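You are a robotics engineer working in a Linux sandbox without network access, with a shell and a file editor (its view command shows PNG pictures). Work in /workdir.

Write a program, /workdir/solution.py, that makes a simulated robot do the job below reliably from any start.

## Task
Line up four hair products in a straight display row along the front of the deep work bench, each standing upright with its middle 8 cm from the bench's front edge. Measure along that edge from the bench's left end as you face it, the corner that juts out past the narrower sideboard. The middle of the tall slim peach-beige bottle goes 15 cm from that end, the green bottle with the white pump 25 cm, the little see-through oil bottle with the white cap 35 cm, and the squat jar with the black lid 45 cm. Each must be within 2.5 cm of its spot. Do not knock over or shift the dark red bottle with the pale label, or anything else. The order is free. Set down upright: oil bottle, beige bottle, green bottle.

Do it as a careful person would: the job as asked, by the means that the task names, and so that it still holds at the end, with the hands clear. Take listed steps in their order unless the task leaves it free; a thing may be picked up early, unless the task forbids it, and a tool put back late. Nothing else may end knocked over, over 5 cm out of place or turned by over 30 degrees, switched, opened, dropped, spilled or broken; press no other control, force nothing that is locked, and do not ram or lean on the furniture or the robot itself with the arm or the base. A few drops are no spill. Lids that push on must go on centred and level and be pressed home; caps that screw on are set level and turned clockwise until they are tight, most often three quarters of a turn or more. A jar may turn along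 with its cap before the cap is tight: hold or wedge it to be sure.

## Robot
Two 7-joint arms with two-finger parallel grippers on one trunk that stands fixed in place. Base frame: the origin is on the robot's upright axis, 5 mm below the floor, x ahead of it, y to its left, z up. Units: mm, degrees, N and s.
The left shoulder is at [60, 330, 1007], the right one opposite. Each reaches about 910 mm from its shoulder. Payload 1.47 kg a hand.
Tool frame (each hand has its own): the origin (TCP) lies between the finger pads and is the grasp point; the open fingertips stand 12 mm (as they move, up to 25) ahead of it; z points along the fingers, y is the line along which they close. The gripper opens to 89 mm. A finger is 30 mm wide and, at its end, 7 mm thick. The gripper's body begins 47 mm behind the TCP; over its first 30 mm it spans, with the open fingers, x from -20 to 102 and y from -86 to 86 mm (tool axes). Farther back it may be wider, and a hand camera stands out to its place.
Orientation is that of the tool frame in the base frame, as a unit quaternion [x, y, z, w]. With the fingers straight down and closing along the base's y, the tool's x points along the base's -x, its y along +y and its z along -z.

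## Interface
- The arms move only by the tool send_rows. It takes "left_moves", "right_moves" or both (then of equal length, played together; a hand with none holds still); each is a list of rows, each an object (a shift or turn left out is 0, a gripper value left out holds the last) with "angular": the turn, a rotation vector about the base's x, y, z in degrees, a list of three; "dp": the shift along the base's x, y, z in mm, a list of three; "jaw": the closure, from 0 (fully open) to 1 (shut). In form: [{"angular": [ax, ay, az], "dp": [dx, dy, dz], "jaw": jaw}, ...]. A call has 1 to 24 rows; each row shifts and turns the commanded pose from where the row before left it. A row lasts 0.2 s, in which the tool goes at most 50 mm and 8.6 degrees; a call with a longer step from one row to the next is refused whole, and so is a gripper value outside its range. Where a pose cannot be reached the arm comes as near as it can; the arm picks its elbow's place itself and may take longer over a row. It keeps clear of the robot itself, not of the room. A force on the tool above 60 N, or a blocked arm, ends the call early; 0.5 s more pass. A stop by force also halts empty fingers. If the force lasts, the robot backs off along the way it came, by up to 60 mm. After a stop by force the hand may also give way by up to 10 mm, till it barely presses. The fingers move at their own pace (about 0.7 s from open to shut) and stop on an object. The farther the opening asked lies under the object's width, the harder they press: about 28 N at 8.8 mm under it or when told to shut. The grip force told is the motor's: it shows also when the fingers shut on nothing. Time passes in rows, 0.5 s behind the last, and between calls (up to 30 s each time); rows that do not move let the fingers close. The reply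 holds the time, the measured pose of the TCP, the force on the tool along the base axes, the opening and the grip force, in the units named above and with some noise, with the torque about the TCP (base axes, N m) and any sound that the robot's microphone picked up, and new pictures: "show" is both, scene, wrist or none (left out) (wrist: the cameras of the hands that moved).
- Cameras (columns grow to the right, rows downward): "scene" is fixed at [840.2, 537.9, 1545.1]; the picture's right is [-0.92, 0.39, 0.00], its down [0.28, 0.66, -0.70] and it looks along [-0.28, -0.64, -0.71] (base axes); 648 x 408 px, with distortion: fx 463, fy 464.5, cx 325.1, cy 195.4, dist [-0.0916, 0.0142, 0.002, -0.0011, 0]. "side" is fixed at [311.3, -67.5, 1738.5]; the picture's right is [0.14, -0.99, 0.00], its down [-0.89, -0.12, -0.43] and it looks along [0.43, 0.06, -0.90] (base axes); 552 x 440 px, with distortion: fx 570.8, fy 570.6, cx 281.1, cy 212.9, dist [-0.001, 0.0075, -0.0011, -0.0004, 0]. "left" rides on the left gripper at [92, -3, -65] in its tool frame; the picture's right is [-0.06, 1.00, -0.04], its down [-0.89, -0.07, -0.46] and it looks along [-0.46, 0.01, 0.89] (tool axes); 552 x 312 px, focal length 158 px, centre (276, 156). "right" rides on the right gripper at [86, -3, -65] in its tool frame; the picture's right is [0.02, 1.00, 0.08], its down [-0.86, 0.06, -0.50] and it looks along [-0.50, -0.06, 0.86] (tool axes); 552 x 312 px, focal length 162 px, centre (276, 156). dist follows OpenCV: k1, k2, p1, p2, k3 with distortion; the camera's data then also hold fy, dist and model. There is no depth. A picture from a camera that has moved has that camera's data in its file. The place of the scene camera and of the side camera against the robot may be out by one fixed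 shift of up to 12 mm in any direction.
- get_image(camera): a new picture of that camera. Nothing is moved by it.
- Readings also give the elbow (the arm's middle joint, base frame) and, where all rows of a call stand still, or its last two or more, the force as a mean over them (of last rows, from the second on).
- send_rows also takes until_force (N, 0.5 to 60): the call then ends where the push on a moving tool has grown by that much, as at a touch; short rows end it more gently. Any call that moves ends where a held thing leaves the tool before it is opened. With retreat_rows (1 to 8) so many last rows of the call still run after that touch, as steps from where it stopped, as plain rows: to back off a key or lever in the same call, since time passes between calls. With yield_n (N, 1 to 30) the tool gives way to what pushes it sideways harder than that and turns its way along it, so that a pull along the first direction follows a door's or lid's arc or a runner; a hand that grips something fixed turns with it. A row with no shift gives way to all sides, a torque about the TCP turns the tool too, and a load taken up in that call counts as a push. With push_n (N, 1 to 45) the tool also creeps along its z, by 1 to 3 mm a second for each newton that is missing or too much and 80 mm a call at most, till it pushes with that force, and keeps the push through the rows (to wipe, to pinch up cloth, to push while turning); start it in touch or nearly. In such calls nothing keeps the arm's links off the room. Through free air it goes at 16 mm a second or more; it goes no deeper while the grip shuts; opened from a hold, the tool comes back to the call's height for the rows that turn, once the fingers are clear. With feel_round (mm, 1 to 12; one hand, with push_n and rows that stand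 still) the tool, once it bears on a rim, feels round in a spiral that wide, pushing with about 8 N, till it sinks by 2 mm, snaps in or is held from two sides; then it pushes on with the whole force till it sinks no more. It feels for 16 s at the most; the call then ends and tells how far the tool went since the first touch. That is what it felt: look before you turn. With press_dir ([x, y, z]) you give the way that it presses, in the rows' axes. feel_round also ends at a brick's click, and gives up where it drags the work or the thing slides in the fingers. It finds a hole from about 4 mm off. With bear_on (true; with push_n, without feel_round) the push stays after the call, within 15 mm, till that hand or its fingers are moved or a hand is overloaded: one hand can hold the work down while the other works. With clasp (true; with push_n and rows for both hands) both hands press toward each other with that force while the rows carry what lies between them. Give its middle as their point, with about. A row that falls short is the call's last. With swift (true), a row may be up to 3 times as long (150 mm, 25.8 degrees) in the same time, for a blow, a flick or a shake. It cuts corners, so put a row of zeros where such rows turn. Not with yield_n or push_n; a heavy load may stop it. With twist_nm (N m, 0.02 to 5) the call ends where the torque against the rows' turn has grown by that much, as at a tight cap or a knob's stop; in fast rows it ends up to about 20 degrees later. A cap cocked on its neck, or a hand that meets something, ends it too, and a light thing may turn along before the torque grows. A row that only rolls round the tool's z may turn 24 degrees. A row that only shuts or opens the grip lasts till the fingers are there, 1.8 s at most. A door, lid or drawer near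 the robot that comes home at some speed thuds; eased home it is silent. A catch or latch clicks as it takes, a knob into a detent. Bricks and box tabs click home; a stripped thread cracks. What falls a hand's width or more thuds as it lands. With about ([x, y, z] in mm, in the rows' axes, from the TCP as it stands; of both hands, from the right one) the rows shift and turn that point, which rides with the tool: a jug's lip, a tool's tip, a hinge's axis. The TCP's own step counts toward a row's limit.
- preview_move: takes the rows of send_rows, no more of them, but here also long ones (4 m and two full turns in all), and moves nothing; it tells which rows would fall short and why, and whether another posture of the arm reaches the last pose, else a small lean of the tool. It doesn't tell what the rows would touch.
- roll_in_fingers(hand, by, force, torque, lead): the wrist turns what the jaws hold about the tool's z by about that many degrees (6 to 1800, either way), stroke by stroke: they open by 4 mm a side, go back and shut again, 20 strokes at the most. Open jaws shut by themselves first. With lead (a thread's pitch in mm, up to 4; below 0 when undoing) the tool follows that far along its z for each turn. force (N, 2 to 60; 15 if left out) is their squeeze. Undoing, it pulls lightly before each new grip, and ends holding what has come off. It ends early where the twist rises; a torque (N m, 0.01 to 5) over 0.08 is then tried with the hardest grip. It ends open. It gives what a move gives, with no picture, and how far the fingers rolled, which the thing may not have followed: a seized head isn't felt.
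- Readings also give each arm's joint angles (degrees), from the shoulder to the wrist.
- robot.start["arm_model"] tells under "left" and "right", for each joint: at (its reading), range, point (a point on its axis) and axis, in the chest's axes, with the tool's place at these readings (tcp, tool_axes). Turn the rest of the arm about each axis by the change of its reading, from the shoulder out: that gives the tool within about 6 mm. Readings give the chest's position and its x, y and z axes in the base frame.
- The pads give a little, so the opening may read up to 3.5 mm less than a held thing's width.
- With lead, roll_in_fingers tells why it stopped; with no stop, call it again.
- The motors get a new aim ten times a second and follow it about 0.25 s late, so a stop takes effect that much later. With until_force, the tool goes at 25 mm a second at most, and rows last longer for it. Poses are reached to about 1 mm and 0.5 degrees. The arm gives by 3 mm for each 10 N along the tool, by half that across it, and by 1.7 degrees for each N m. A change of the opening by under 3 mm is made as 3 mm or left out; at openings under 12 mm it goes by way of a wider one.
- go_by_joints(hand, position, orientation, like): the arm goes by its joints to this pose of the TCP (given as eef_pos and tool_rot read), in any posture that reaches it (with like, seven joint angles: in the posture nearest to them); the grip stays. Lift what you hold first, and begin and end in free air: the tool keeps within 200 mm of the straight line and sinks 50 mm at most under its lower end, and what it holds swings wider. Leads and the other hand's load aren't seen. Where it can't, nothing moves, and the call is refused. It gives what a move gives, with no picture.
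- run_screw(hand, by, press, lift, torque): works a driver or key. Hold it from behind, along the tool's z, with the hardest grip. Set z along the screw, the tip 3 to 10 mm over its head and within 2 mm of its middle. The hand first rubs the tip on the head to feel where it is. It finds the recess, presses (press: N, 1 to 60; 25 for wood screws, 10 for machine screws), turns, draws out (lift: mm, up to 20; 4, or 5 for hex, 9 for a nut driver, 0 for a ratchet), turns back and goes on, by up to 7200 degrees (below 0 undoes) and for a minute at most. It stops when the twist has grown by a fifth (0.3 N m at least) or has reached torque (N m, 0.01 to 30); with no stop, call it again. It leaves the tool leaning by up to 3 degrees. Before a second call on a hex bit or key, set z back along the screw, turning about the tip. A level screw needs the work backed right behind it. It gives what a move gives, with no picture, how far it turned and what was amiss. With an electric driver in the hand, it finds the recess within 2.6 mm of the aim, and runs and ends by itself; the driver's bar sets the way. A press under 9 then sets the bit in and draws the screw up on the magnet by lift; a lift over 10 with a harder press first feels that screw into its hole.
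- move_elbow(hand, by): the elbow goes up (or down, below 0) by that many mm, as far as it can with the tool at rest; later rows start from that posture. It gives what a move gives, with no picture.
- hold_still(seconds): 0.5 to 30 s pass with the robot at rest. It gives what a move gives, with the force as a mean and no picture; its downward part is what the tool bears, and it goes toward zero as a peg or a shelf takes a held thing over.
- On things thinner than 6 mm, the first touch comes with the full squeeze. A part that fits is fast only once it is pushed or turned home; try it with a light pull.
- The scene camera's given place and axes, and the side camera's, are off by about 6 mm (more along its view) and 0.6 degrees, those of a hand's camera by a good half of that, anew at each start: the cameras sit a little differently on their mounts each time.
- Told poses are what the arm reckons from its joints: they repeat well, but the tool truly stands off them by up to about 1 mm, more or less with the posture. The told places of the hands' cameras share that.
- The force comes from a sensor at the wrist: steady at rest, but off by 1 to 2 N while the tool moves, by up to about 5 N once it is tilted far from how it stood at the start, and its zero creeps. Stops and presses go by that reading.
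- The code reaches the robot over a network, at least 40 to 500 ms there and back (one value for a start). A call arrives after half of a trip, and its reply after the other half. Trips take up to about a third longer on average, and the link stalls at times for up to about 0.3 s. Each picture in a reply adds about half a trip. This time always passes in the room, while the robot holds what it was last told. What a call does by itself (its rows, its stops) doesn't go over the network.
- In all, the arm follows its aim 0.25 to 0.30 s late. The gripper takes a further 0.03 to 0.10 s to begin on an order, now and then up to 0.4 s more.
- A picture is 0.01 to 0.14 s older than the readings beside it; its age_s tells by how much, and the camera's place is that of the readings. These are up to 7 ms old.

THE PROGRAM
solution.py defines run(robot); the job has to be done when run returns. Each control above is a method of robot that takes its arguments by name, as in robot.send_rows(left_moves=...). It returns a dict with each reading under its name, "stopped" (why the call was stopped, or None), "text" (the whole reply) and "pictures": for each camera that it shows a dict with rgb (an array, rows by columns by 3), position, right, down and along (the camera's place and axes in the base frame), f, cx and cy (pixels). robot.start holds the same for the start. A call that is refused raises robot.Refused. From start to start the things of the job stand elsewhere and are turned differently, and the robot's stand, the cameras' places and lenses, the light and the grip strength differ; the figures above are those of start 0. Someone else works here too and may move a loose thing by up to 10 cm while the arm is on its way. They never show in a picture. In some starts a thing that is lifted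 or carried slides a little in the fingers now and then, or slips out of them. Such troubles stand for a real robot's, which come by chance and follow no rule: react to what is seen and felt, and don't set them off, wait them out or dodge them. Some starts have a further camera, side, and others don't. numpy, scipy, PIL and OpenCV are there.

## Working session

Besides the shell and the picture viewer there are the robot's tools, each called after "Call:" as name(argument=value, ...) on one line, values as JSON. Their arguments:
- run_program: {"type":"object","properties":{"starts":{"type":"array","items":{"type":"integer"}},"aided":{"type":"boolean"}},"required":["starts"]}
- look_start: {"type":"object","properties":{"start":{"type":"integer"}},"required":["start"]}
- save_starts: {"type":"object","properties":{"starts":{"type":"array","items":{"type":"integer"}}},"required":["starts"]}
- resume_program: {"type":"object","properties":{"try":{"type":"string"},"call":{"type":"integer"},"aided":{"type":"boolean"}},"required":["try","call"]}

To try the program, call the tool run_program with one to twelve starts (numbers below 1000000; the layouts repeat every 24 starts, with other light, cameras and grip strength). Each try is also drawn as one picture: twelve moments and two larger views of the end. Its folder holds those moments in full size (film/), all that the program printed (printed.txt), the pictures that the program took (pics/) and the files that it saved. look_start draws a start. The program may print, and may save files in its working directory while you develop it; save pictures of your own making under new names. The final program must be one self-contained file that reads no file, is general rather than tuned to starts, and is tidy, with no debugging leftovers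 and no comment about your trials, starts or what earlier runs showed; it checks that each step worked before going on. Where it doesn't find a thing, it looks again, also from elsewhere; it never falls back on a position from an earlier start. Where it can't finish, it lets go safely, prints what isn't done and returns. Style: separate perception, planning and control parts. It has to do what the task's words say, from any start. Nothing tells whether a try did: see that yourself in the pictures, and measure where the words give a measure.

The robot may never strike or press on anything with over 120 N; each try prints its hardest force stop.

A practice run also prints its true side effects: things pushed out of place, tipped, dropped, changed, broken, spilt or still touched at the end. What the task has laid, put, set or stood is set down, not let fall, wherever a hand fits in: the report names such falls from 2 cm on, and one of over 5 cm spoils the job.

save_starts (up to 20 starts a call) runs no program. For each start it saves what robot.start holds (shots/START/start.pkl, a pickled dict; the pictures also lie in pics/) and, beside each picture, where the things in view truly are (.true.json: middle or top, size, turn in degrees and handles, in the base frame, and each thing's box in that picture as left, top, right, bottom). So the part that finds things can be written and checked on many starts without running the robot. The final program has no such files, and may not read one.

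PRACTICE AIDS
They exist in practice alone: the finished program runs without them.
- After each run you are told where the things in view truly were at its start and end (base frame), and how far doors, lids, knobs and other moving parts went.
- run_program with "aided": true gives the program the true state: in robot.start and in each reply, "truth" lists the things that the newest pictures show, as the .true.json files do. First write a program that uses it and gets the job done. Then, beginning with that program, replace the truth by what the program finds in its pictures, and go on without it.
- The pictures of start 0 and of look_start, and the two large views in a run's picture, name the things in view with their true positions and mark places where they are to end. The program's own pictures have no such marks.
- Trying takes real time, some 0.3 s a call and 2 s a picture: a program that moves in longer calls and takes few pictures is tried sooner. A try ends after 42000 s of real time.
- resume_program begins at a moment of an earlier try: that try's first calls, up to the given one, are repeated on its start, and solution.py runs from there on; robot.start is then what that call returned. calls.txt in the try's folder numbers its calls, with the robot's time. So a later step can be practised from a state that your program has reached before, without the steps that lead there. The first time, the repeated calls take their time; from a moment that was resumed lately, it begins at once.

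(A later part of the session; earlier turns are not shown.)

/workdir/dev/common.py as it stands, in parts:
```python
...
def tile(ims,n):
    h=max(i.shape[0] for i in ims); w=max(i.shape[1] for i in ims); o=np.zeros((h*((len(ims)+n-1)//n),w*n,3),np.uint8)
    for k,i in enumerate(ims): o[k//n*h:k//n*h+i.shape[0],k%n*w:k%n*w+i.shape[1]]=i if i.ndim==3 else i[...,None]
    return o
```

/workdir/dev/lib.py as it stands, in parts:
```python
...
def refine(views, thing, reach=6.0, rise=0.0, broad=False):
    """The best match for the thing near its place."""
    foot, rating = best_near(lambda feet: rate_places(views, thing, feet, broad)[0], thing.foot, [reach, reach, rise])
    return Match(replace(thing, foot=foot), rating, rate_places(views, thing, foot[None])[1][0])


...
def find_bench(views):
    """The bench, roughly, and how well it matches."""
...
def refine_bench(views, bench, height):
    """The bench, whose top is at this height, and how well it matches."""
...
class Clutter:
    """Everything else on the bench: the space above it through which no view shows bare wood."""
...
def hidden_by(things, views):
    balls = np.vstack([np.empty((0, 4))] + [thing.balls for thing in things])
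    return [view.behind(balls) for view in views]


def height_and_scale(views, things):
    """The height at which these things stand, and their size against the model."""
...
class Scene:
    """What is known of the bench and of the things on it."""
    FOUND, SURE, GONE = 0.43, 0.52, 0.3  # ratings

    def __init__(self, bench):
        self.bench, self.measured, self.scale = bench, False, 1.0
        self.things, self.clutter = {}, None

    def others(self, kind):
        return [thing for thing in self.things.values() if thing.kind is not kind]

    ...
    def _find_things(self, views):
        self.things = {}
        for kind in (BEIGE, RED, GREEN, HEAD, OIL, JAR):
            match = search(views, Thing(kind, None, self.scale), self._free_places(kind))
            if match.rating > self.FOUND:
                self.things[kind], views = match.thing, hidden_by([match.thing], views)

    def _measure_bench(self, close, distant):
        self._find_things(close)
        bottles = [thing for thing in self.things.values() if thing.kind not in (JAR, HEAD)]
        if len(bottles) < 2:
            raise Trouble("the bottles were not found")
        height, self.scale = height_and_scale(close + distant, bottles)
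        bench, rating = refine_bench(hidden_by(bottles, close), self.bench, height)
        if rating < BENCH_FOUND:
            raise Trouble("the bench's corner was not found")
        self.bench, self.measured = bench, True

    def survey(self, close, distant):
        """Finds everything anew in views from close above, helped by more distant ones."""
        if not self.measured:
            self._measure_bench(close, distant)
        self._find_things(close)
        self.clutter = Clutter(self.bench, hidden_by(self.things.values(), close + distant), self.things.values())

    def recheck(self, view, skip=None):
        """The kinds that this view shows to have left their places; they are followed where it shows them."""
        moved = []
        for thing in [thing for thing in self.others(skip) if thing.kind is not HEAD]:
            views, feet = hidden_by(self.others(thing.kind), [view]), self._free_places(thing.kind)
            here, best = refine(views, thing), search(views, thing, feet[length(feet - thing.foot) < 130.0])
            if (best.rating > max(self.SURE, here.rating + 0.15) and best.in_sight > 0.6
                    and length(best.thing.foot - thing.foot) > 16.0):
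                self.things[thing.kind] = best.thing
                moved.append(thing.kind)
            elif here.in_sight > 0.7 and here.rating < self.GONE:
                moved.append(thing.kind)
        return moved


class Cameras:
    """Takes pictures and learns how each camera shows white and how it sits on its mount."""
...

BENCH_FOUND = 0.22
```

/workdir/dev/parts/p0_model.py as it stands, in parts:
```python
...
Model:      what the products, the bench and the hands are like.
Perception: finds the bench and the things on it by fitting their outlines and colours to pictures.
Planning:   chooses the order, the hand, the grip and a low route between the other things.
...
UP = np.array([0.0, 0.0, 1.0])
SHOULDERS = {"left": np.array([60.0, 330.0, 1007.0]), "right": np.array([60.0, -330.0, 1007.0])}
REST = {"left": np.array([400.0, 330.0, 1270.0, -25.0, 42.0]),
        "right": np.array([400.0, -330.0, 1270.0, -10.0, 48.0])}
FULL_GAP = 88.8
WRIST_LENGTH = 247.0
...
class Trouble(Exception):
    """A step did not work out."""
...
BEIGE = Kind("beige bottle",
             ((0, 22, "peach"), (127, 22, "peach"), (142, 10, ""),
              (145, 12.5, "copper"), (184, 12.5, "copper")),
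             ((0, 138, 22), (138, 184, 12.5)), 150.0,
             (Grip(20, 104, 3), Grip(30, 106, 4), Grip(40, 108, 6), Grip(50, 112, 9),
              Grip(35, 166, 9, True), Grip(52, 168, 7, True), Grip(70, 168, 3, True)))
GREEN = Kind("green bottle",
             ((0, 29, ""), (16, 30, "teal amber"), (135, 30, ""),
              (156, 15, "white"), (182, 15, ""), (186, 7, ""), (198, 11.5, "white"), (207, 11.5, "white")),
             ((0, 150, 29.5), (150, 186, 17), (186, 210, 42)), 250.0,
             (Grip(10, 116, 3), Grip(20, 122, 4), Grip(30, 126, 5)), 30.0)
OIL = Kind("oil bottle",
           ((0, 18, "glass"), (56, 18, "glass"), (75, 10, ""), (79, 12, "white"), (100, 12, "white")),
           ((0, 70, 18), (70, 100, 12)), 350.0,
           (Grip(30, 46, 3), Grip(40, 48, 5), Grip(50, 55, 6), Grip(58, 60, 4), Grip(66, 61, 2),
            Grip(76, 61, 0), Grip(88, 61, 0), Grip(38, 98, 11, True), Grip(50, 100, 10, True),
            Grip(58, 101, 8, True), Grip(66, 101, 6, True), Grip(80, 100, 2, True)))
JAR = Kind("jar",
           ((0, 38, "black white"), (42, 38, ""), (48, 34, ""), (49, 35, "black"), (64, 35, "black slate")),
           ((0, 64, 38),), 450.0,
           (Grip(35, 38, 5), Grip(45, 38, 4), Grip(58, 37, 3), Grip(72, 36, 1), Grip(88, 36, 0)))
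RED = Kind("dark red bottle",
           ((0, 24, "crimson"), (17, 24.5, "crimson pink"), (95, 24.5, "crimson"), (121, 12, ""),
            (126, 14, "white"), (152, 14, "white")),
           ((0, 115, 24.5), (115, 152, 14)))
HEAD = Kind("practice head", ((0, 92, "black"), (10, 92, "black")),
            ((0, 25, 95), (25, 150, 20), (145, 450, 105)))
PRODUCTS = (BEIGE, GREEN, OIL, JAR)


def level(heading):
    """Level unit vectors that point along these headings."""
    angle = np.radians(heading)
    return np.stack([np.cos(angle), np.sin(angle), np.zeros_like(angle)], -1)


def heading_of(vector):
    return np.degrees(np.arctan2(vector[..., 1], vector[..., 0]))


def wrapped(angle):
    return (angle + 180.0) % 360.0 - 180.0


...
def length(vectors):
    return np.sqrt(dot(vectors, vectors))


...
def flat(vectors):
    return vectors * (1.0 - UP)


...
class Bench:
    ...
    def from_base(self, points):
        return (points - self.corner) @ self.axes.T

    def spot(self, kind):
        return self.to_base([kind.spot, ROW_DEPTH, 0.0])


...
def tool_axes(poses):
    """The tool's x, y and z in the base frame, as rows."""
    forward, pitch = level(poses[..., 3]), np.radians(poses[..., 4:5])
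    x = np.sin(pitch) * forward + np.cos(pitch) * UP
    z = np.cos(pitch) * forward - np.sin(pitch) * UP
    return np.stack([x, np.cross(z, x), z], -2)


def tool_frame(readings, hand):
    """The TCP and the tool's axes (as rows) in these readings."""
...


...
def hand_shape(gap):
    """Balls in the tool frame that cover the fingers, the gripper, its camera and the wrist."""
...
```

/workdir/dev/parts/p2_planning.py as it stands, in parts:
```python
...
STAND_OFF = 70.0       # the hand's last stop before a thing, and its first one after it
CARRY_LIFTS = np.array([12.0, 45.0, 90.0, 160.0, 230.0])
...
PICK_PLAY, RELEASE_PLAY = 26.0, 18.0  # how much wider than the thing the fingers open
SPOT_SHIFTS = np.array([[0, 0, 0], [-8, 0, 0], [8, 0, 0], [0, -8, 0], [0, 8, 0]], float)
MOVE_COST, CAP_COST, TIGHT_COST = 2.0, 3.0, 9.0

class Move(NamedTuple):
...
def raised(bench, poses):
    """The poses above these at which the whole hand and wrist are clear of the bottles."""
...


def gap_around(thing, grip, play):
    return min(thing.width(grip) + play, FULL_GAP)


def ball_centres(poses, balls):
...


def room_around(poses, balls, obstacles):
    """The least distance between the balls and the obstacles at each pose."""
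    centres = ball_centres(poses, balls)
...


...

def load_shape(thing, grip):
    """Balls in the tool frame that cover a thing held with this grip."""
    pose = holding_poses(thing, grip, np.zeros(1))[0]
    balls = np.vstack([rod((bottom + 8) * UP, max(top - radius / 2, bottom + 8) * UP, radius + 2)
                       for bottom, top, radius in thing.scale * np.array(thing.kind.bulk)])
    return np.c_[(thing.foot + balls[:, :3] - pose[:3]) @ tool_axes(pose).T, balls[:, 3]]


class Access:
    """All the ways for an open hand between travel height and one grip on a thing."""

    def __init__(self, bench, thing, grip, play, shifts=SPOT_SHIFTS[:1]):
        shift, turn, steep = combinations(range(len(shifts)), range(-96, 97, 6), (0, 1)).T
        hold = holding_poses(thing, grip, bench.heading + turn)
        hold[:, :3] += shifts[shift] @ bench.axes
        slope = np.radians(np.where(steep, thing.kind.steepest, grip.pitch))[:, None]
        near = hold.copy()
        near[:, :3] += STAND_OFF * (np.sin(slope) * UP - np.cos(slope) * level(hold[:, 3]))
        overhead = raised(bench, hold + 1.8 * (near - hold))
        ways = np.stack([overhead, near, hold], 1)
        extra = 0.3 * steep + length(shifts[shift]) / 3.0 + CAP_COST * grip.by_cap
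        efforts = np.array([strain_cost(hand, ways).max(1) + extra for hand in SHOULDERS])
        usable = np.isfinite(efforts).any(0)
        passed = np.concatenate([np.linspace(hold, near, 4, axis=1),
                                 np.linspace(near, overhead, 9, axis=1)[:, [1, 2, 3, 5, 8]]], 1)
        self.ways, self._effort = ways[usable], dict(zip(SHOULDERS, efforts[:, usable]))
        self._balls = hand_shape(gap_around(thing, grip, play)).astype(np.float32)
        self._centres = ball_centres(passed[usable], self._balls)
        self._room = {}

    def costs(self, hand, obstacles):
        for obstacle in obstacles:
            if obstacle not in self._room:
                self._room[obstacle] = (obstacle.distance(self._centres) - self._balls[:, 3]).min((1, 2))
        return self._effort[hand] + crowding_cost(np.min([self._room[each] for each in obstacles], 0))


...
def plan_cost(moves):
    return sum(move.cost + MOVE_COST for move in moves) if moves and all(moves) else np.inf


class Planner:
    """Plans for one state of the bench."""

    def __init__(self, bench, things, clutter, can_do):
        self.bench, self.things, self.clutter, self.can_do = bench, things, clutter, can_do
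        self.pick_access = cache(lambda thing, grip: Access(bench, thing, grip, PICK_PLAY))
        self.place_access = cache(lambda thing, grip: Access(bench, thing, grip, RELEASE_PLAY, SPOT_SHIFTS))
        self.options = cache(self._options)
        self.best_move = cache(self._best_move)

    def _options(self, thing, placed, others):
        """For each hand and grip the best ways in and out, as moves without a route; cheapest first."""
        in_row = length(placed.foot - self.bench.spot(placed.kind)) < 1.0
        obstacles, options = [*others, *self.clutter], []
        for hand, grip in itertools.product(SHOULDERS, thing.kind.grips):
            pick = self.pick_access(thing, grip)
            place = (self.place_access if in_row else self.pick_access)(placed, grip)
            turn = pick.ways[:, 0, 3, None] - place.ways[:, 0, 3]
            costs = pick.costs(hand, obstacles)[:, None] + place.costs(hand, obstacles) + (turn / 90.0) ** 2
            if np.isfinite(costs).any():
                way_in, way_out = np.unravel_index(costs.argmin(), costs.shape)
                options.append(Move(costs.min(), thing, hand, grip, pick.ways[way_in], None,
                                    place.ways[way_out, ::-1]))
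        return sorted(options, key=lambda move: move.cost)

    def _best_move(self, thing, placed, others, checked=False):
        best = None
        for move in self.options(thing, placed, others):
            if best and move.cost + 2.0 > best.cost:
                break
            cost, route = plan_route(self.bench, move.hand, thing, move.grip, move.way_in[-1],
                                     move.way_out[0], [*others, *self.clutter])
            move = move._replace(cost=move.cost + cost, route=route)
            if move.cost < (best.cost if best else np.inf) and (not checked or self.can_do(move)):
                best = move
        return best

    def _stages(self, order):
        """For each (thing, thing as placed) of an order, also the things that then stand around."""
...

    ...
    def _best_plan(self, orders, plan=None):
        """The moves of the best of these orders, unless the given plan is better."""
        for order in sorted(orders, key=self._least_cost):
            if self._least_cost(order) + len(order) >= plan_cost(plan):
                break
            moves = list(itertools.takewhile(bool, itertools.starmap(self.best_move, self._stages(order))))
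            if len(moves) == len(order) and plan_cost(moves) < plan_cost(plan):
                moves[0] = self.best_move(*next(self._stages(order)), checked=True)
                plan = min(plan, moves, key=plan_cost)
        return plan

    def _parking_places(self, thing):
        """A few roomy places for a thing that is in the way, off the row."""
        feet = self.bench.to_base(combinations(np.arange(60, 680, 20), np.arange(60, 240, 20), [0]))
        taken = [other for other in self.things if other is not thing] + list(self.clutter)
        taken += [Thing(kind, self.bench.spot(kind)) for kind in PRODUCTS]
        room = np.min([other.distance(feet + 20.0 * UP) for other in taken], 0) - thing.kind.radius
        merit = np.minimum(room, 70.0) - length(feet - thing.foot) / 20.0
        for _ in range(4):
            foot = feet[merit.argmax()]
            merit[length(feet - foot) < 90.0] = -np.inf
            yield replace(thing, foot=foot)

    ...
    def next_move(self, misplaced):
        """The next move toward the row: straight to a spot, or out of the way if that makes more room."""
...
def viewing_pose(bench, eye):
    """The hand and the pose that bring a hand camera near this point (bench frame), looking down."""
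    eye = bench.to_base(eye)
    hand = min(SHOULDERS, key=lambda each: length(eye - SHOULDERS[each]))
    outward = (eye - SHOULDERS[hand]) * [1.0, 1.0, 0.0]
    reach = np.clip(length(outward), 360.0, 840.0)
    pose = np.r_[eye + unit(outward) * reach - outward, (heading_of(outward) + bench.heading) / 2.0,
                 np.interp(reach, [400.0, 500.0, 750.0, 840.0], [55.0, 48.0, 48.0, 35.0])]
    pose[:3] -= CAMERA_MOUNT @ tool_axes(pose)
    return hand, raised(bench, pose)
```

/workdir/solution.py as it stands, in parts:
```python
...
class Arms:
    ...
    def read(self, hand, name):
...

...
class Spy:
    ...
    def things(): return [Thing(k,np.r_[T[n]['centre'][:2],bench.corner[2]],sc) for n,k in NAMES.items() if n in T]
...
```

```bash
cd /workdir/dev/parts; python - <<'E'
s=open('p2_planning.py').read()
s=s.replace('''class Access:''','''def ways_to(bench, holds, slopes):
    """The ways (overhead, stand-off, at the thing) that come down to these poses at these slopes."""
    slopes, near = np.radians(slopes)[:, None], holds.copy()
    near[:, :3] += STAND_OFF * (np.sin(slopes) * UP - np.cos(slopes) * level(holds[:, 3]))
    return np.stack([raised(bench, holds + 1.8 * (near - holds)), near, holds], 1)


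def poses_along(ways):
    overhead, near, hold = np.moveaxis(ways, 1, 0)
    return np.concatenate([np.linspace(hold, near, 4, axis=1),
                           np.linspace(near, overhead, 9, axis=1)[:, [1, 2, 3, 5, 8]]], 1)


def way_back(bench, pose, gap, obstacles):
    """The roomiest way from this pose up to travel height."""
    slopes = np.arange(15.0, 91.0, 15.0)
    ways = ways_to(bench, np.tile(pose, (len(slopes), 1)), slopes)
    room = room_around(poses_along(ways), hand_shape(gap), obstacles)
    return ways[(np.maximum(30.0 - room, 0.0) ** 3).sum(1).argmin(), 1::-1]


class Access:''')
i=s.index('        slope = np.radians(np.where(steep'); j=s.index('        extra = 0.3')
s=s[:i]+'        ways = ways_to(bench, hold, np.where(steep, thing.kind.steepest, grip.pitch))\n'+s[j:]
s=s.replace('''        passed = np.concatenate([np.linspace(hold, near, 4, axis=1),
                                 np.linspace(near, overhead, 9, axis=1)[:, [1, 2, 3, 5, 8]]], 1)
''','').replace('ball_centres(passed[usable],','ball_centres(poses_along(self.ways),')
s=s.replace('''    """Plans for one state of the bench."""

    def __init__(self, bench, things, clutter, can_do):
        self.bench, self.things, self.clutter, self.can_do = bench, things, clutter, can_do''','''    """Plans for one state of the bench, shunning the (kind, hand, grip) that have failed."""

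    def __init__(self, scene, failed):
        self.bench, self.things, self.clutter = scene.bench, list(scene.things.values()), scene.clutter
        self.failed = failed''')
s=s.replace('*self.clutter]','self.clutter]').replace(' + list(self.clutter)',' + [self.clutter]')
s=s.replace('''                options.append(Move(costs.min(), thing, hand, grip, pick.ways[way_in], None,
                                    place.ways[way_out, ::-1]))''','''                cost = costs.min() + FAILURE_COST * self.failed.count((thing.kind, hand, grip))
                options.append(Move(cost, thing, hand, grip, pick.ways[way_in], None, place.ways[way_out, ::-1]))''')
s=s.replace('MOVE_COST, CAP_COST, TIGHT_COST = 2.0, 3.0, 9.0','MOVE_COST, CAP_COST, TIGHT_COST, FAILURE_COST = 2.0, 3.0, 9.0, 15.0')
s=s.replace(', checked=False):','):').replace(' and (not checked or self.can_do(move))','')
s=s.replace('''                moves[0] = self.best_move(*next(self._stages(order)), checked=True)
                plan = min(plan, moves, key=plan_cost)''','''                plan = moves''').replace(' if moves and all(moves) else',' if moves else')
s=s.replace('(eye - SHOULDERS[hand]) * [1.0, 1.0, 0.0]','flat(eye - SHOULDERS[hand])')
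s=s.replace('''def gap_around(''','''def drawn_back(bench, pose):
    """The pose near this one that leaves the hand room to swing, away from the tall things at the back."""
    return pose - np.r_[max(bench.from_base(pose[:3])[1] - 70.0, 0.0) * bench.axes[1], 0.0, 0.0]


def gap_around(''')
s=s.replace('''def load_shape(''','''def as_held(thing, grip, pose):
    """The thing standing under a hand that holds it at this pose."""
    return replace(thing, foot=flat(pose[:3] + grip.ahead * level(pose[3])) + thing.foot * UP)


def load_shape(''')
open('p2_planning.py','w').write(s)
E
cat > p3_control.py <<'E'
# ===================================================================================== control

FAST, STEADY, SLOW, GENTLE, CREEP = 40.0, 18.0, 10.0, 5.0, 1.5  # mm in a row
MOST_ROWS = 24
EASY_POSTURE = [10.0, 0.0, 105.0, 0.0, 30.0, 0.0]  # the joints after the first, with the elbow up


def orientation(pose):
    return Rotation.from_matrix(tool_axes(pose).T)


def in_steps(start, poses, shift, swing):
    """These poses with others put between them, at most this shift and swing apart."""
    steps = []
    for pose in poses:
        count = max(length((pose - start)[:3]) / shift, length((pose - start)[3:]) / swing, 1.0)
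        steps.extend(np.linspace(start, pose, int(np.ceil(count)) + 1)[1:])
        start = pose
    return steps


class Arms:
    """Moves the hands and keeps the newest readings."""

    def __init__(self, robot):
        self.robot, self.readings = robot, robot.start

    def pose(self, hand):
        tcp, (x, y, z) = tool_frame(self.readings, hand)
        return np.r_[tcp, wrapped(heading_of(y) + 90.0), np.degrees(np.arctan2(-z[2], x[2]))]

    def is_at(self, hand, pose):
        miss = self.pose(hand) - pose
        return length(miss[:3]) < 5.0 and length(wrapped(miss[3:])) < 3.0

    def gap(self, hand):
        return float(self.readings[f"{hand}_finger_gap"])

    def load(self, hand):
        """The downward force on the hand at rest."""
        self.readings = self.robot.hold_still(seconds=1.0)
        return -float(self.readings[f"{hand}_force"][2])

    def rows_through(self, hand, poses):
        position, axes = tool_frame(self.readings, hand)
        turn, rows = Rotation.from_matrix(axes.T), []
        for pose in poses:
            rows.append({"dp": (pose[:3] - position).tolist(),
                         "angular": (orientation(pose) * turn.inv()).as_rotvec(degrees=True).tolist()})
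            position, turn = pose[:3], orientation(pose)
        return rows

    def send(self, hand, rows, **guard):
        """Plays the rows; returns why they were stopped, or None."""
        self.readings = self.robot.send_rows(**{f"{hand}_moves": rows}, **guard)
        return self.readings["stopped"]

    def go(self, hand, poses, pace, **guard):
        """Goes through the poses on straight lines."""
        steps = in_steps(self.pose(hand), poses, pace, min(7.5, pace / 3.0))
        for part in np.array_split(steps, len(steps) // (MOST_ROWS - 1) + 1):
            stopped = self.send(hand, self.rows_through(hand, part) + [{}], **guard)
            if stopped or not self.is_at(hand, part[-1]):
                raise Trouble(f"the {hand} hand did not arrive ({stopped or 'out of reach'})")

    def swing_to(self, hand, pose):
        """Goes through free air by the joints, so that the arm arrives in an easy posture."""
        wrist = pose[:3] - WRIST_LENGTH * tool_axes(pose)[2] - SHOULDERS[hand]
        first_joint = float(heading_of(wrist) * self.robot.start["arm_model"][hand]["axis"][0][2])
        try:
            self.readings = self.robot.go_by_joints(hand=hand, position=pose[:3].tolist(),
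                                                    orientation=orientation(pose).as_quat().tolist(),
                                                    like=[first_joint, *EASY_POSTURE])
        except self.robot.Refused:
            self.go(hand, [pose], FAST)
        if not self.is_at(hand, pose):
            raise Trouble(f"the {hand} hand did not arrive ({self.readings['stopped']})")

    def can_follow(self, hand, poses):
        rows = self.rows_through(hand, poses)[:MOST_ROWS]
        return "fall short" not in self.robot.preview_move(**{f"{hand}_moves": rows})["text"]

    def lower(self, hand, height):
        """Creeps down toward this height, till what the hand holds touches the bench."""
        here = self.pose(hand)
        drop = np.clip(here[2] - height, CREEP, CREEP * (MOST_ROWS - 1))
        steps = in_steps(here, [here - [0.0, 0.0, drop, 0.0, 0.0]], CREEP, 1.0)
        return self.send(hand, self.rows_through(hand, steps), until_force=4.0)

    def set_gap(self, hand, gap, steps=1):
        gaps = np.linspace(self.gap(hand), gap, steps + 1)[1:]
        self.send(hand, [{"jaw": float(np.clip(1.0 - each / FULL_GAP, 0.0, 1.0))} for each in gaps])

    def unfold(self, hand):
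        """Raises a hand from its start pose, rolls its camera outward and goes to rest."""
        rise = max(REST[hand][2] - 40.0 - self.pose(hand)[2], 0.0)
        count = int(rise / FAST) + 1
        self.send(hand, [{"dp": [0.0, 0.0, float(rise / count)], "jaw": 0.0}] * count)
        roll = np.mean(self.readings[f"{hand} joints allow a turn about the tool's z of"])
        self.send(hand, [{"angular": (tool_frame(self.readings, hand)[1][2] * roll / 10.0).tolist()}] * 10)
        self.swing_to(hand, REST[hand])


E
cat > p4_job.py <<'E'
# ========================================================================================= job

SURVEYS = (((30, 60, 430), (240, 120, 430), (460, 40, 430), (660, 110, 430), (870, 60, 430)),
           ((60, 150, 470), (170, 30, 440), (370, 170, 450), (560, 120, 470), (780, 30, 440)),
           ((-40, -40, 450), (130, 210, 440), (330, -70, 440), (520, 180, 440), (740, -70, 440)))
LEG_POSES = 7        # a carried thing is checked after so many poses of its route
TOLERANCE = 14.0     # a thing that is seen farther from its spot is moved
MOST_ROUNDS = 26
MOST_REGRIPS = 3


class Disturbed(Trouble):
    """A thing is no longer where it was seen."""


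class Job:
    def __init__(self, robot):
        self.robot, self.arms, self.cameras = robot, Arms(robot), Cameras(robot)
        self.scene = None
        self.holding = None  # the move whose thing is between the fingers
        self.failed = []

    # Getting about and looking

    def look(self, camera):
        return self.cameras.look(camera, self.arms.readings)

    def travel(self, hand, pose):
        if not self.arms.is_at(hand, pose):
            start, end = (drawn_back(self.scene.bench, each) for each in (self.arms.pose(hand), pose))
            if not self.arms.is_at(hand, start):
                self.arms.go(hand, [start], FAST)
            self.arms.swing_to(hand, end)
            if not self.arms.is_at(hand, pose):
                self.arms.go(hand, [pose], FAST)

    def rest(self, but=None):
        for hand in REST.keys() - {but}:
            self.travel(hand, REST[hand])

    def get_bearings(self):
        views = [self.cameras.view(name, picture, self.robot.start)
                 for name, picture in self.robot.start["pictures"].items()]
        for hand in REST:
            self.arms.unfold(hand)
        self.scene = Scene(find_bench(views + [self.look(hand) for hand in REST])[0])

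    def survey(self):
        """Looks over the bench from above, and again from elsewhere while anything is missing."""
        close = []
        for eyes in SURVEYS:
            for eye in eyes:
                hand, pose = viewing_pose(self.scene.bench, eye)
                self.rest(but=hand)
                self.travel(hand, pose)
                close.append(self.look(hand))
            self.rest()
            if self.scene.survey(close, [self.look(hand) for hand in REST]):
                return
        if not self.scene.measured:
            raise Trouble("the bench and the bottles on it were not found")

    def expect_no_change(self, view, skip=None):
        moved = self.scene.recheck(view, skip)
        if moved:
            raise Disturbed(f"the {moved[0].name} is not where it was")

    # Moving one thing

    def approach(self, move):
        """Brings the open fingers round the thing, looking at each stop; returns the last correction."""
        hand, kind, (overhead, near, hold) = move.hand, move.thing.kind, move.way_in
        self.rest(but=hand)
        self.arms.set_gap(hand, gap_around(move.thing, move.grip, PICK_PLAY))
        self.travel(hand, overhead)
        self.expect_no_change(self.look(hand))
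        if not self.arms.can_follow(hand, [near, hold, *move.route[::len(move.route) // 16 + 1], *move.way_out]):
            raise Trouble(f"the {hand} arm cannot move the {kind.name} that way")
        self.arms.go(hand, [near], STEADY)
        view = self.look(hand)
        self.expect_no_change(view)
        shift = np.r_[self.scene.pinpoint(view, kind).foot - move.thing.foot, 0.0, 0.0]
        self.arms.go(hand, [near + shift, hold + shift], GENTLE, until_force=8.0)
        view = self.look(hand)
        self.expect_no_change(view, skip=kind)
        if not self.scene.shows_close_up(view, kind):
            raise Disturbed(f"the {kind.name} is not between the fingers")
        return shift

    def take(self, move):
        """Grips the thing and lifts it off the bench; returns the hand's load from before."""
        hand, width = move.hand, move.thing.width(move.grip)
        empty, self.holding = self.arms.load(hand), move
        self.arms.set_gap(hand, width - 12.0, steps=4)
        self.expect_grip(move)
        self.arms.go(hand, [self.arms.pose(hand) + [0.0, 0.0, CARRY_LIFTS[0], 0.0, 0.0]], GENTLE)
        return empty

    def expect_grip(self, move):
        if abs(self.arms.gap(move.hand) + 1.5 - move.thing.width(move.grip)) > 7.0:
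            raise Trouble(f"the fingers have no proper hold of the {move.thing.kind.name}")

    def follow_load(self, move):
        self.scene.things[move.thing.kind] = as_held(move.thing, move.grip, self.arms.pose(move.hand))

    def carry(self, move, route):
        """Takes the thing along its route, with a new grip whenever it has slid down onto the bench."""
        hand, empty, regrips = move.hand, self.take(move), 0
        for leg in np.array_split(route, len(route) // LEG_POSES + 1):
            while regrips < MOST_REGRIPS and self.arms.load(hand) - empty < 0.2:
                print(f"The {move.thing.kind.name} has slid in the fingers; taking it anew.")
                self.set_down()
                here = self.arms.pose(hand)
                self.arms.go(hand, [np.r_[here[:2], move.way_in[-1, 2], here[3:]]], GENTLE, until_force=8.0)
                empty, regrips = self.take(move), regrips + 1
            self.arms.go(hand, leg, STEADY)
            self.expect_grip(move)
            self.follow_load(move)
            self.expect_no_change(self.look(hand), skip=move.thing.kind)

    def set_down(self):
        """Lowers the held thing onto the bench where it is and opens the fingers."""
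        move = self.holding
        hand, height, here = move.hand, move.way_in[-1, 2], self.arms.pose(move.hand)
        if here[2] > height + 28.0:
            self.arms.go(hand, [np.r_[here[:2], height + 28.0, here[3:]]], GENTLE)
        self.arms.lower(hand, height - 5.0)
        self.follow_load(move)
        gap = gap_around(move.thing, move.grip, RELEASE_PLAY)
        self.arms.set_gap(hand, gap, steps=3)
        if self.arms.gap(hand) < gap - 5.0:
            self.arms.set_gap(hand, gap)
        self.holding = None

    def make(self, move):
        shift = self.approach(move)
        self.carry(move, move.route + np.linspace(shift, 0.0, len(move.route)))
        self.set_down()
        self.arms.go(move.hand, move.way_out[1:2], SLOW)
        view = self.look(move.hand)
        self.expect_no_change(view)
        self.scene.pinpoint(view, move.thing.kind)
        self.arms.go(move.hand, move.way_out[2:], STEADY)

    def back_off(self):
        """Sets down what is held and brings the hands up from between the things."""
        if self.holding:
            self.set_down()
        for hand in REST:
            pose, scene = self.arms.pose(hand), self.scene
            if raised(scene.bench, pose)[2] > pose[2] + 30.0:
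                obstacles = [*scene.things.values(), scene.clutter]
                self.arms.go(hand, way_back(scene.bench, pose, self.arms.gap(hand), obstacles), SLOW)

    # The whole job

    def build_row(self):
        """Surveys the bench and moves what is out of place; True if there was nothing to move."""
        self.back_off()
        self.survey()
        if not self.scene.misplaced(TOLERANCE):
            return True
        for _ in range(2 * len(PRODUCTS)):
            misplaced = self.scene.misplaced(TOLERANCE)
            if not misplaced:
                break
            move = Planner(self.scene, self.failed).next_move(misplaced)
            if not move:
                raise Trouble("there is no room to move what is still out of place")
            try:
                self.make(move)
            except Trouble as trouble:
                if not isinstance(trouble, Disturbed):
                    self.failed.append((move.thing.kind, move.hand, move.grip))
                raise
        return False

    def work(self):
        self.get_bearings()
        for _ in range(10):
            try:
                if self.build_row():
                    return
            except (Trouble, self.robot.Refused) as trouble:
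                print(f"Looking again: {trouble}.")
        self.back_off()
        self.rest()

    def report(self):
        for kind in PRODUCTS:
            thing = self.scene and self.scene.things.get(kind)
            if not thing:
                print(f"Not done: the {kind.name} was not found standing on the bench.")
                continue
            off = length(thing.foot - self.scene.bench.spot(kind))
            print(f"{'Done' if off <= TOLERANCE else 'Not done'}: the {kind.name} stands {off:.0f} mm from its spot.")


def run(robot):
    job = Job(robot)
    try:
        job.work()
    except (Trouble, robot.Refused) as trouble:
        print(f"Stopping: {trouble}.")
    job.report()
E
python - <<'E'
s=open('p1c_scene.py').read()
i=s.index('    def _measure_bench'); j=s.index('    def recheck')
s=s[:i]+'''    def _measure_bench(self, close, distant):
        self._find_things(close)
        bottles = [thing for thing in self.things.values() if thing.kind not in (JAR, HEAD)]
        if len(bottles) >= 2:
            height, self.scale = height_and_scale(close + distant, bottles)
            bench, rating = refine_bench(hidden_by(bottles, close), self.bench, height)
            if rating > self.BENCH_FOUND:
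                self.bench, self.measured = bench, True

    def survey(self, close, distant):
        """Finds everything anew in views from close above, helped by distant ones; True if nothing is missing."""
        if not self.measured:
            self._measure_bench(close, distant)
        self._find_things(close)
        self.clutter = Clutter(self.bench, hidden_by(self.things.values(), close + distant), self.things.values())
        return self.measured and len(self.things) == len(KINDS)

    def pinpoint(self, view, kind):
        """The thing of this kind, measured anew in a view from nearby."""
        match = refine(hidden_by(self.others(kind), [view]), self.things[kind], reach=9.0)
        if match.rating > self.FOUND:
            self.things[kind] = match.thing
        return self.things[kind]

    def shows_close_up(self, view, kind):
        return refine([view], self.things[kind], reach=5.0, rise=6.0, broad=True).rating > self.FOUND

'''+s[j:]
s=s.replace('FOUND, SURE, GONE = 0.43, 0.52, 0.3','BENCH_FOUND, FOUND, SURE, GONE = 0.22, 0.43, 0.52, 0.3').replace('BENCH_FOUND = 0.22\n','').replace('in (BEIGE, RED, GREEN, HEAD, OIL, JAR)','in KINDS')
open('p1c_scene.py','w').write(s)
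s=open('p0_model.py').read()
s=s.replace('PRODUCTS = (BEIGE, GREEN, OIL, JAR)\n','PRODUCTS = (BEIGE, GREEN, OIL, JAR)\nKINDS = (BEIGE, RED, GREEN, HEAD, OIL, JAR)  # the most distinct ones first\n')
open('p0_model.py','w').write(s)
E
cat > spy.py <<'E'


import pickle,time
class Spy:
    def __init__(s,robot):
        s.r=robot; s.start=robot.start; s.Refused=robot.Refused; s.T={}; s.pics=[]; s.calls=[]; s.tags=['start']; s.last=None; s.notes=[]; s.rec('start',robot.start)
    def rec(s,name,r):
        for t in r.get('truth',[]): s.T[t['name']]=t
        if 'left_eef_pos' in r: s.last={k:v for k,v in r.items() if k not in('pictures','truth')}
        s.calls.append((s.tags[0],name,r['stopped'],s.last,dict(s.T),r['text'] if name=='preview_move' else ''))
        for c,p in r['pictures'].items(): s.pics.append((s.tags[0],c,s.last,p,dict(s.T)))
        if r['pictures'] and len(s.tags)>1: s.tags.pop(0)
    def __getattr__(s,n):
        def f(**kw):
            try: r=getattr(s.r,n)(**kw)
            except s.Refused as e: print('REFUSED',n,s.tags[0],str(e)[:80]); raise
            s.rec(n,r); return r
        return f
def _tag(name,tags):
    f=getattr(Job,name)
    def g(self,*a):
        self.robot.tags=[t+(' '+a[0].thing.kind.name if a else '') for t in tags]
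        try: return f(self,*a)
        finally:
            sc=self.scene
            if sc: self.robot.notes.append((name,len(self.robot.calls),sc.bench.corner,sc.bench.heading,sc.scale,{k.name:t.foot for k,t in sc.things.items()}))
            if name=='carry': self.robot.tags=['left '+a[0].thing.kind.name]
    setattr(Job,name,g)
_tag('get_bearings',['rest']); _tag('survey',['survey']*5+['end']*2+['again']); _tag('approach',['over','near','at']); _tag('carry',['held'])
_make=Job.make
def make(self,m):
    y=self.scene.bench.heading
    print(f"{m.thing.kind.name[:3]} {m.hand[0]}{m.grip.pitch}{'c'*m.grip.by_cap} {m.way_in[0,3]-y:.0f}>{m.way_out[0,3]-y:.0f} c{m.cost:.0f}"+(f" LIFT" if m.route[:,2].max()-m.way_in[2,2]>20 else ''),end='; ')
    return _make(self,m)
Job.make=make
_run=run
def run(robot):
    spy=Spy(robot); t0=time.time()
    try: _run(spy)
    finally: pickle.dump((spy.pics,spy.calls),open('log.pkl','wb')); pickle.dump(spy.notes,open('notes.pkl','wb')); print(f'{time.time()-t0:.0f}s')
E
cat > ../mk.sh <<'E'
cd /workdir/dev; cat parts/p0_model.py parts/p1?_*.py parts/p2_planning.py parts/p3_control.py parts/p4_job.py > lib.py
if [ "$1" = final ]; then cp lib.py ../solution.py; else cat lib.py parts/spy.py > ../solution.py; fi
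E
sh ../mk.sh; cd ../..; python -c "import solution"; df -h /workdir | tail -1
```

```text
/dev/vda        252G  2.3G   79G   3% /
```

Call:
run_program(starts=[110,119], aided=true)

```text
start 110: the program crashed; ended at 46 s after 26 calls; force stops 0; side effects: none; picture: runs/013_start110/film.png
truly, at the start (base frame, mm): pomade jar middle [844.0, 22.0, 831.0], turned 1.0 degrees; work bench top top [1046.0, -360.0, 801.0], turned 1.0 degrees; hair oil bottle middle [793.0, -300.0, 849.0], turned -180.0 degrees; leave-in milk bottle middle [822.0, -61.0, 890.0], turned -88.0 degrees; argan serum bottle middle [881.0, 180.0, 889.0], turned 84.0 degrees; colour rinse bottle middle [714.0, -248.0, 874.0], turned 38.0 degrees; colour rinse bottle cap middle [714.0, -248.0, 940.0], turned 38.0 degrees; leave-in milk bottle cap middle [822.0, -61.0, 964.0], turned -88.0 degrees
truly, at the end (base frame, mm): pomade jar middle [844.0, 22.0, 831.0], turned 1.0 degrees; work bench top top [1046.0, -360.0, 801.0], turned 1.0 degrees; hair oil bottle middle [793.0, -300.0, 849.0], turned -180.0 degrees; leave-in milk bottle middle [822.0, -61.0, 890.0], turned -88.0 degrees; argan serum bottle middle [881.0, 180.0, 889.0], turned 84.0 degrees; colour rinse bottle middle [714.0, -248.0, 874.0], turned 38.0 degrees
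truly, parts that move: argan serum pump slides from 0 (shut) to 13 (open) mm: -0 at the start, -0 to -0 on the way, -0 at the end; thirteenth roller clip jaw turns from 0 (shut) to 30 (open) degrees: -0 at the start, -0 to -0 on the way, -0 at the end
46s
Traceback (most recent call last):
  File "solution.py", line 1281, in run
    try: _run(spy)
         ~~~~^^^^^
  File "solution.py", line 1239, in run
    job.work()
    ~~~~~~~~^^
  File "solution.py", line 1219, in work
    if self.build_row():
       ~~~~~~~~~~~~~~^^
  File "solution.py", line 1204, in build_row
    move = Planner(self.scene, self.failed).next_move(misplaced)
  File "solution.py", line 916, in next_move
    plan = self._best_plan(itertools.permutations(jobs))
  File "solution.py", line 885, in _best_plan
    for order in sorted(orders, key=self._least_cost):
                 ~~~~~~^^^^^^^^^^^^^^^^^^^^^^^^^^^^^^
  File "solution.py", line 878, in _least_cost
    if not self.options(*stage):
           ~~~~~~~~~~~~^^^^^^^^
  File "solution.py", line 845, in _options
    pick = self.pick_access(thing, grip)
  File "solution.py", line 835, in <lambda>
    self.pick_access = cache(lambda thing, grip: Access(bench, thing, grip, PICK_PLAY))
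                                                        ^^^^^
NameError: name 'bench' is not defined. Did you mean: 'Bench'?

start 119: the program crashed; ended at 49 s after 25 calls; force stops 0; side effects: none; picture: runs/013_start119/film.png
truly, at the start (base frame, mm): pomade jar middle [634.0, -429.0, 839.0], turned -38.0 degrees; work bench top top [551.0, -860.0, 809.0], turned -38.0 degrees; hair oil bottle middle [394.0, -726.0, 857.0], turned 129.0 degrees; leave-in milk bottle middle [560.0, -318.0, 899.0], turned -154.0 degrees; argan serum bottle middle [758.0, -235.0, 898.0], turned 3.0 degrees; colour rinse bottle middle [414.0, -581.0, 883.0], turned 88.0 degrees; colour rinse bottle cap middle [414.0, -581.0, 949.0], turned 88.0 degrees; leave-in milk bottle cap middle [560.0, -318.0, 974.0], turned -154.0 degrees; pomade jar lid middle [634.0, -429.0, 865.0], turned -38.0 degrees; hair oil bottle cap middle [394.0, -726.0, 899.0], turned 129.0 degrees; left nape hair section middle [511.0, -803.0, 1081.0], its own corners [[492.0, -822.0, 1192.0], [536.0, -795.0, 1192.0], [533.0, -787.0, 968.0], [490.0, -817.0, 968.0]], 8% lying open; left back hair section middle [569.0, -790.0, 1081.0], its own corners [[542.0, -794.0, 1192.0], [594.0, -801.0, 1192.0], [596.0, -793.0, 968.0], [544.0, -787.0, 968.0]], 7% lying open; left crown hair section middle [566.0, -793.0, 1112.0], its own corners [[540.0, -827.0, 1233.0], [584.0, -832.0, 1233.0], [589.0, -790.0, 978.0], [546.0, -786.0, 978.0]], 20% lying open; small hair roller middle [641.0, -662.0, 830.0], turned 71.0 degrees; medium hair roller middle [678.0, -616.0, 834.0], turned -93.0 degrees; centre crown hair section middle [491.0, -825.0, 1112.0], its own corners [[506.0, -865.0,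 1233.0], [533.0, -830.0, 1233.0], [500.0, -804.0, 979.0], [473.0, -838.0, 978.0]], 19% lying open
truly, at the end (base frame, mm): pomade jar middle [634.0, -429.0, 839.0], turned -38.0 degrees; work bench top top [551.0, -860.0, 809.0], turned -38.0 degrees; hair oil bottle middle [394.0, -726.0, 857.0], turned 129.0 degrees; leave-in milk bottle middle [560.0, -318.0, 899.0], turned -154.0 degrees; argan serum bottle middle [758.0, -235.0, 898.0], turned 3.0 degrees; colour rinse bottle middle [414.0, -581.0, 883.0], turned 88.0 degrees; leave-in milk bottle cap middle [560.0, -318.0, 974.0], turned -154.0 degrees; colour rinse bottle cap middle [414.0, -581.0, 949.0], turned 88.0 degrees
truly, parts that move: wig turns from 0 (shut) to 360 (open) degrees: -0 at the start, -0 to -0 on the way, -0 at the end; argan serum pump slides from 0 (shut) to 13 (open) mm: -0 at the start, -0 to -0 on the way, -0 at the end
48s
Traceback (most recent call last):
  File "solution.py", line 1281, in run
    try: _run(spy)
         ~~~~^^^^^
  File "solution.py", line 1239, in run
    job.work()
    ~~~~~~~~^^
  File "solution.py", line 1219, in work
    if self.build_row():
       ~~~~~~~~~~~~~~^^
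  File "solution.py", line 1204, in build_row
    move = Planner(self.scene, self.failed).next_move(misplaced)
  File "solution.py", line 916, in next_move
    plan = self._best_plan(itertools.permutations(jobs))
  File "solution.py", line 885, in _best_plan
    for order in sorted(orders, key=self._least_cost):
                 ~~~~~~^^^^^^^^^^^^^^^^^^^^^^^^^^^^^^
  File "solution.py", line 878, in _least_cost
    if not self.options(*stage):
           ~~~~~~~~~~~~^^^^^^^^
  File "solution.py", line 845, in _options
    pick = self.pick_access(thing, grip)
  File "solution.py", line 835, in <lambda>
    self.pick_access = cache(lambda thing, grip: Access(bench, thing, grip, PICK_PLAY))
                                                        ^^^^^
NameError: name 'bench' is not defined. Did you mean: 'Bench'?
```

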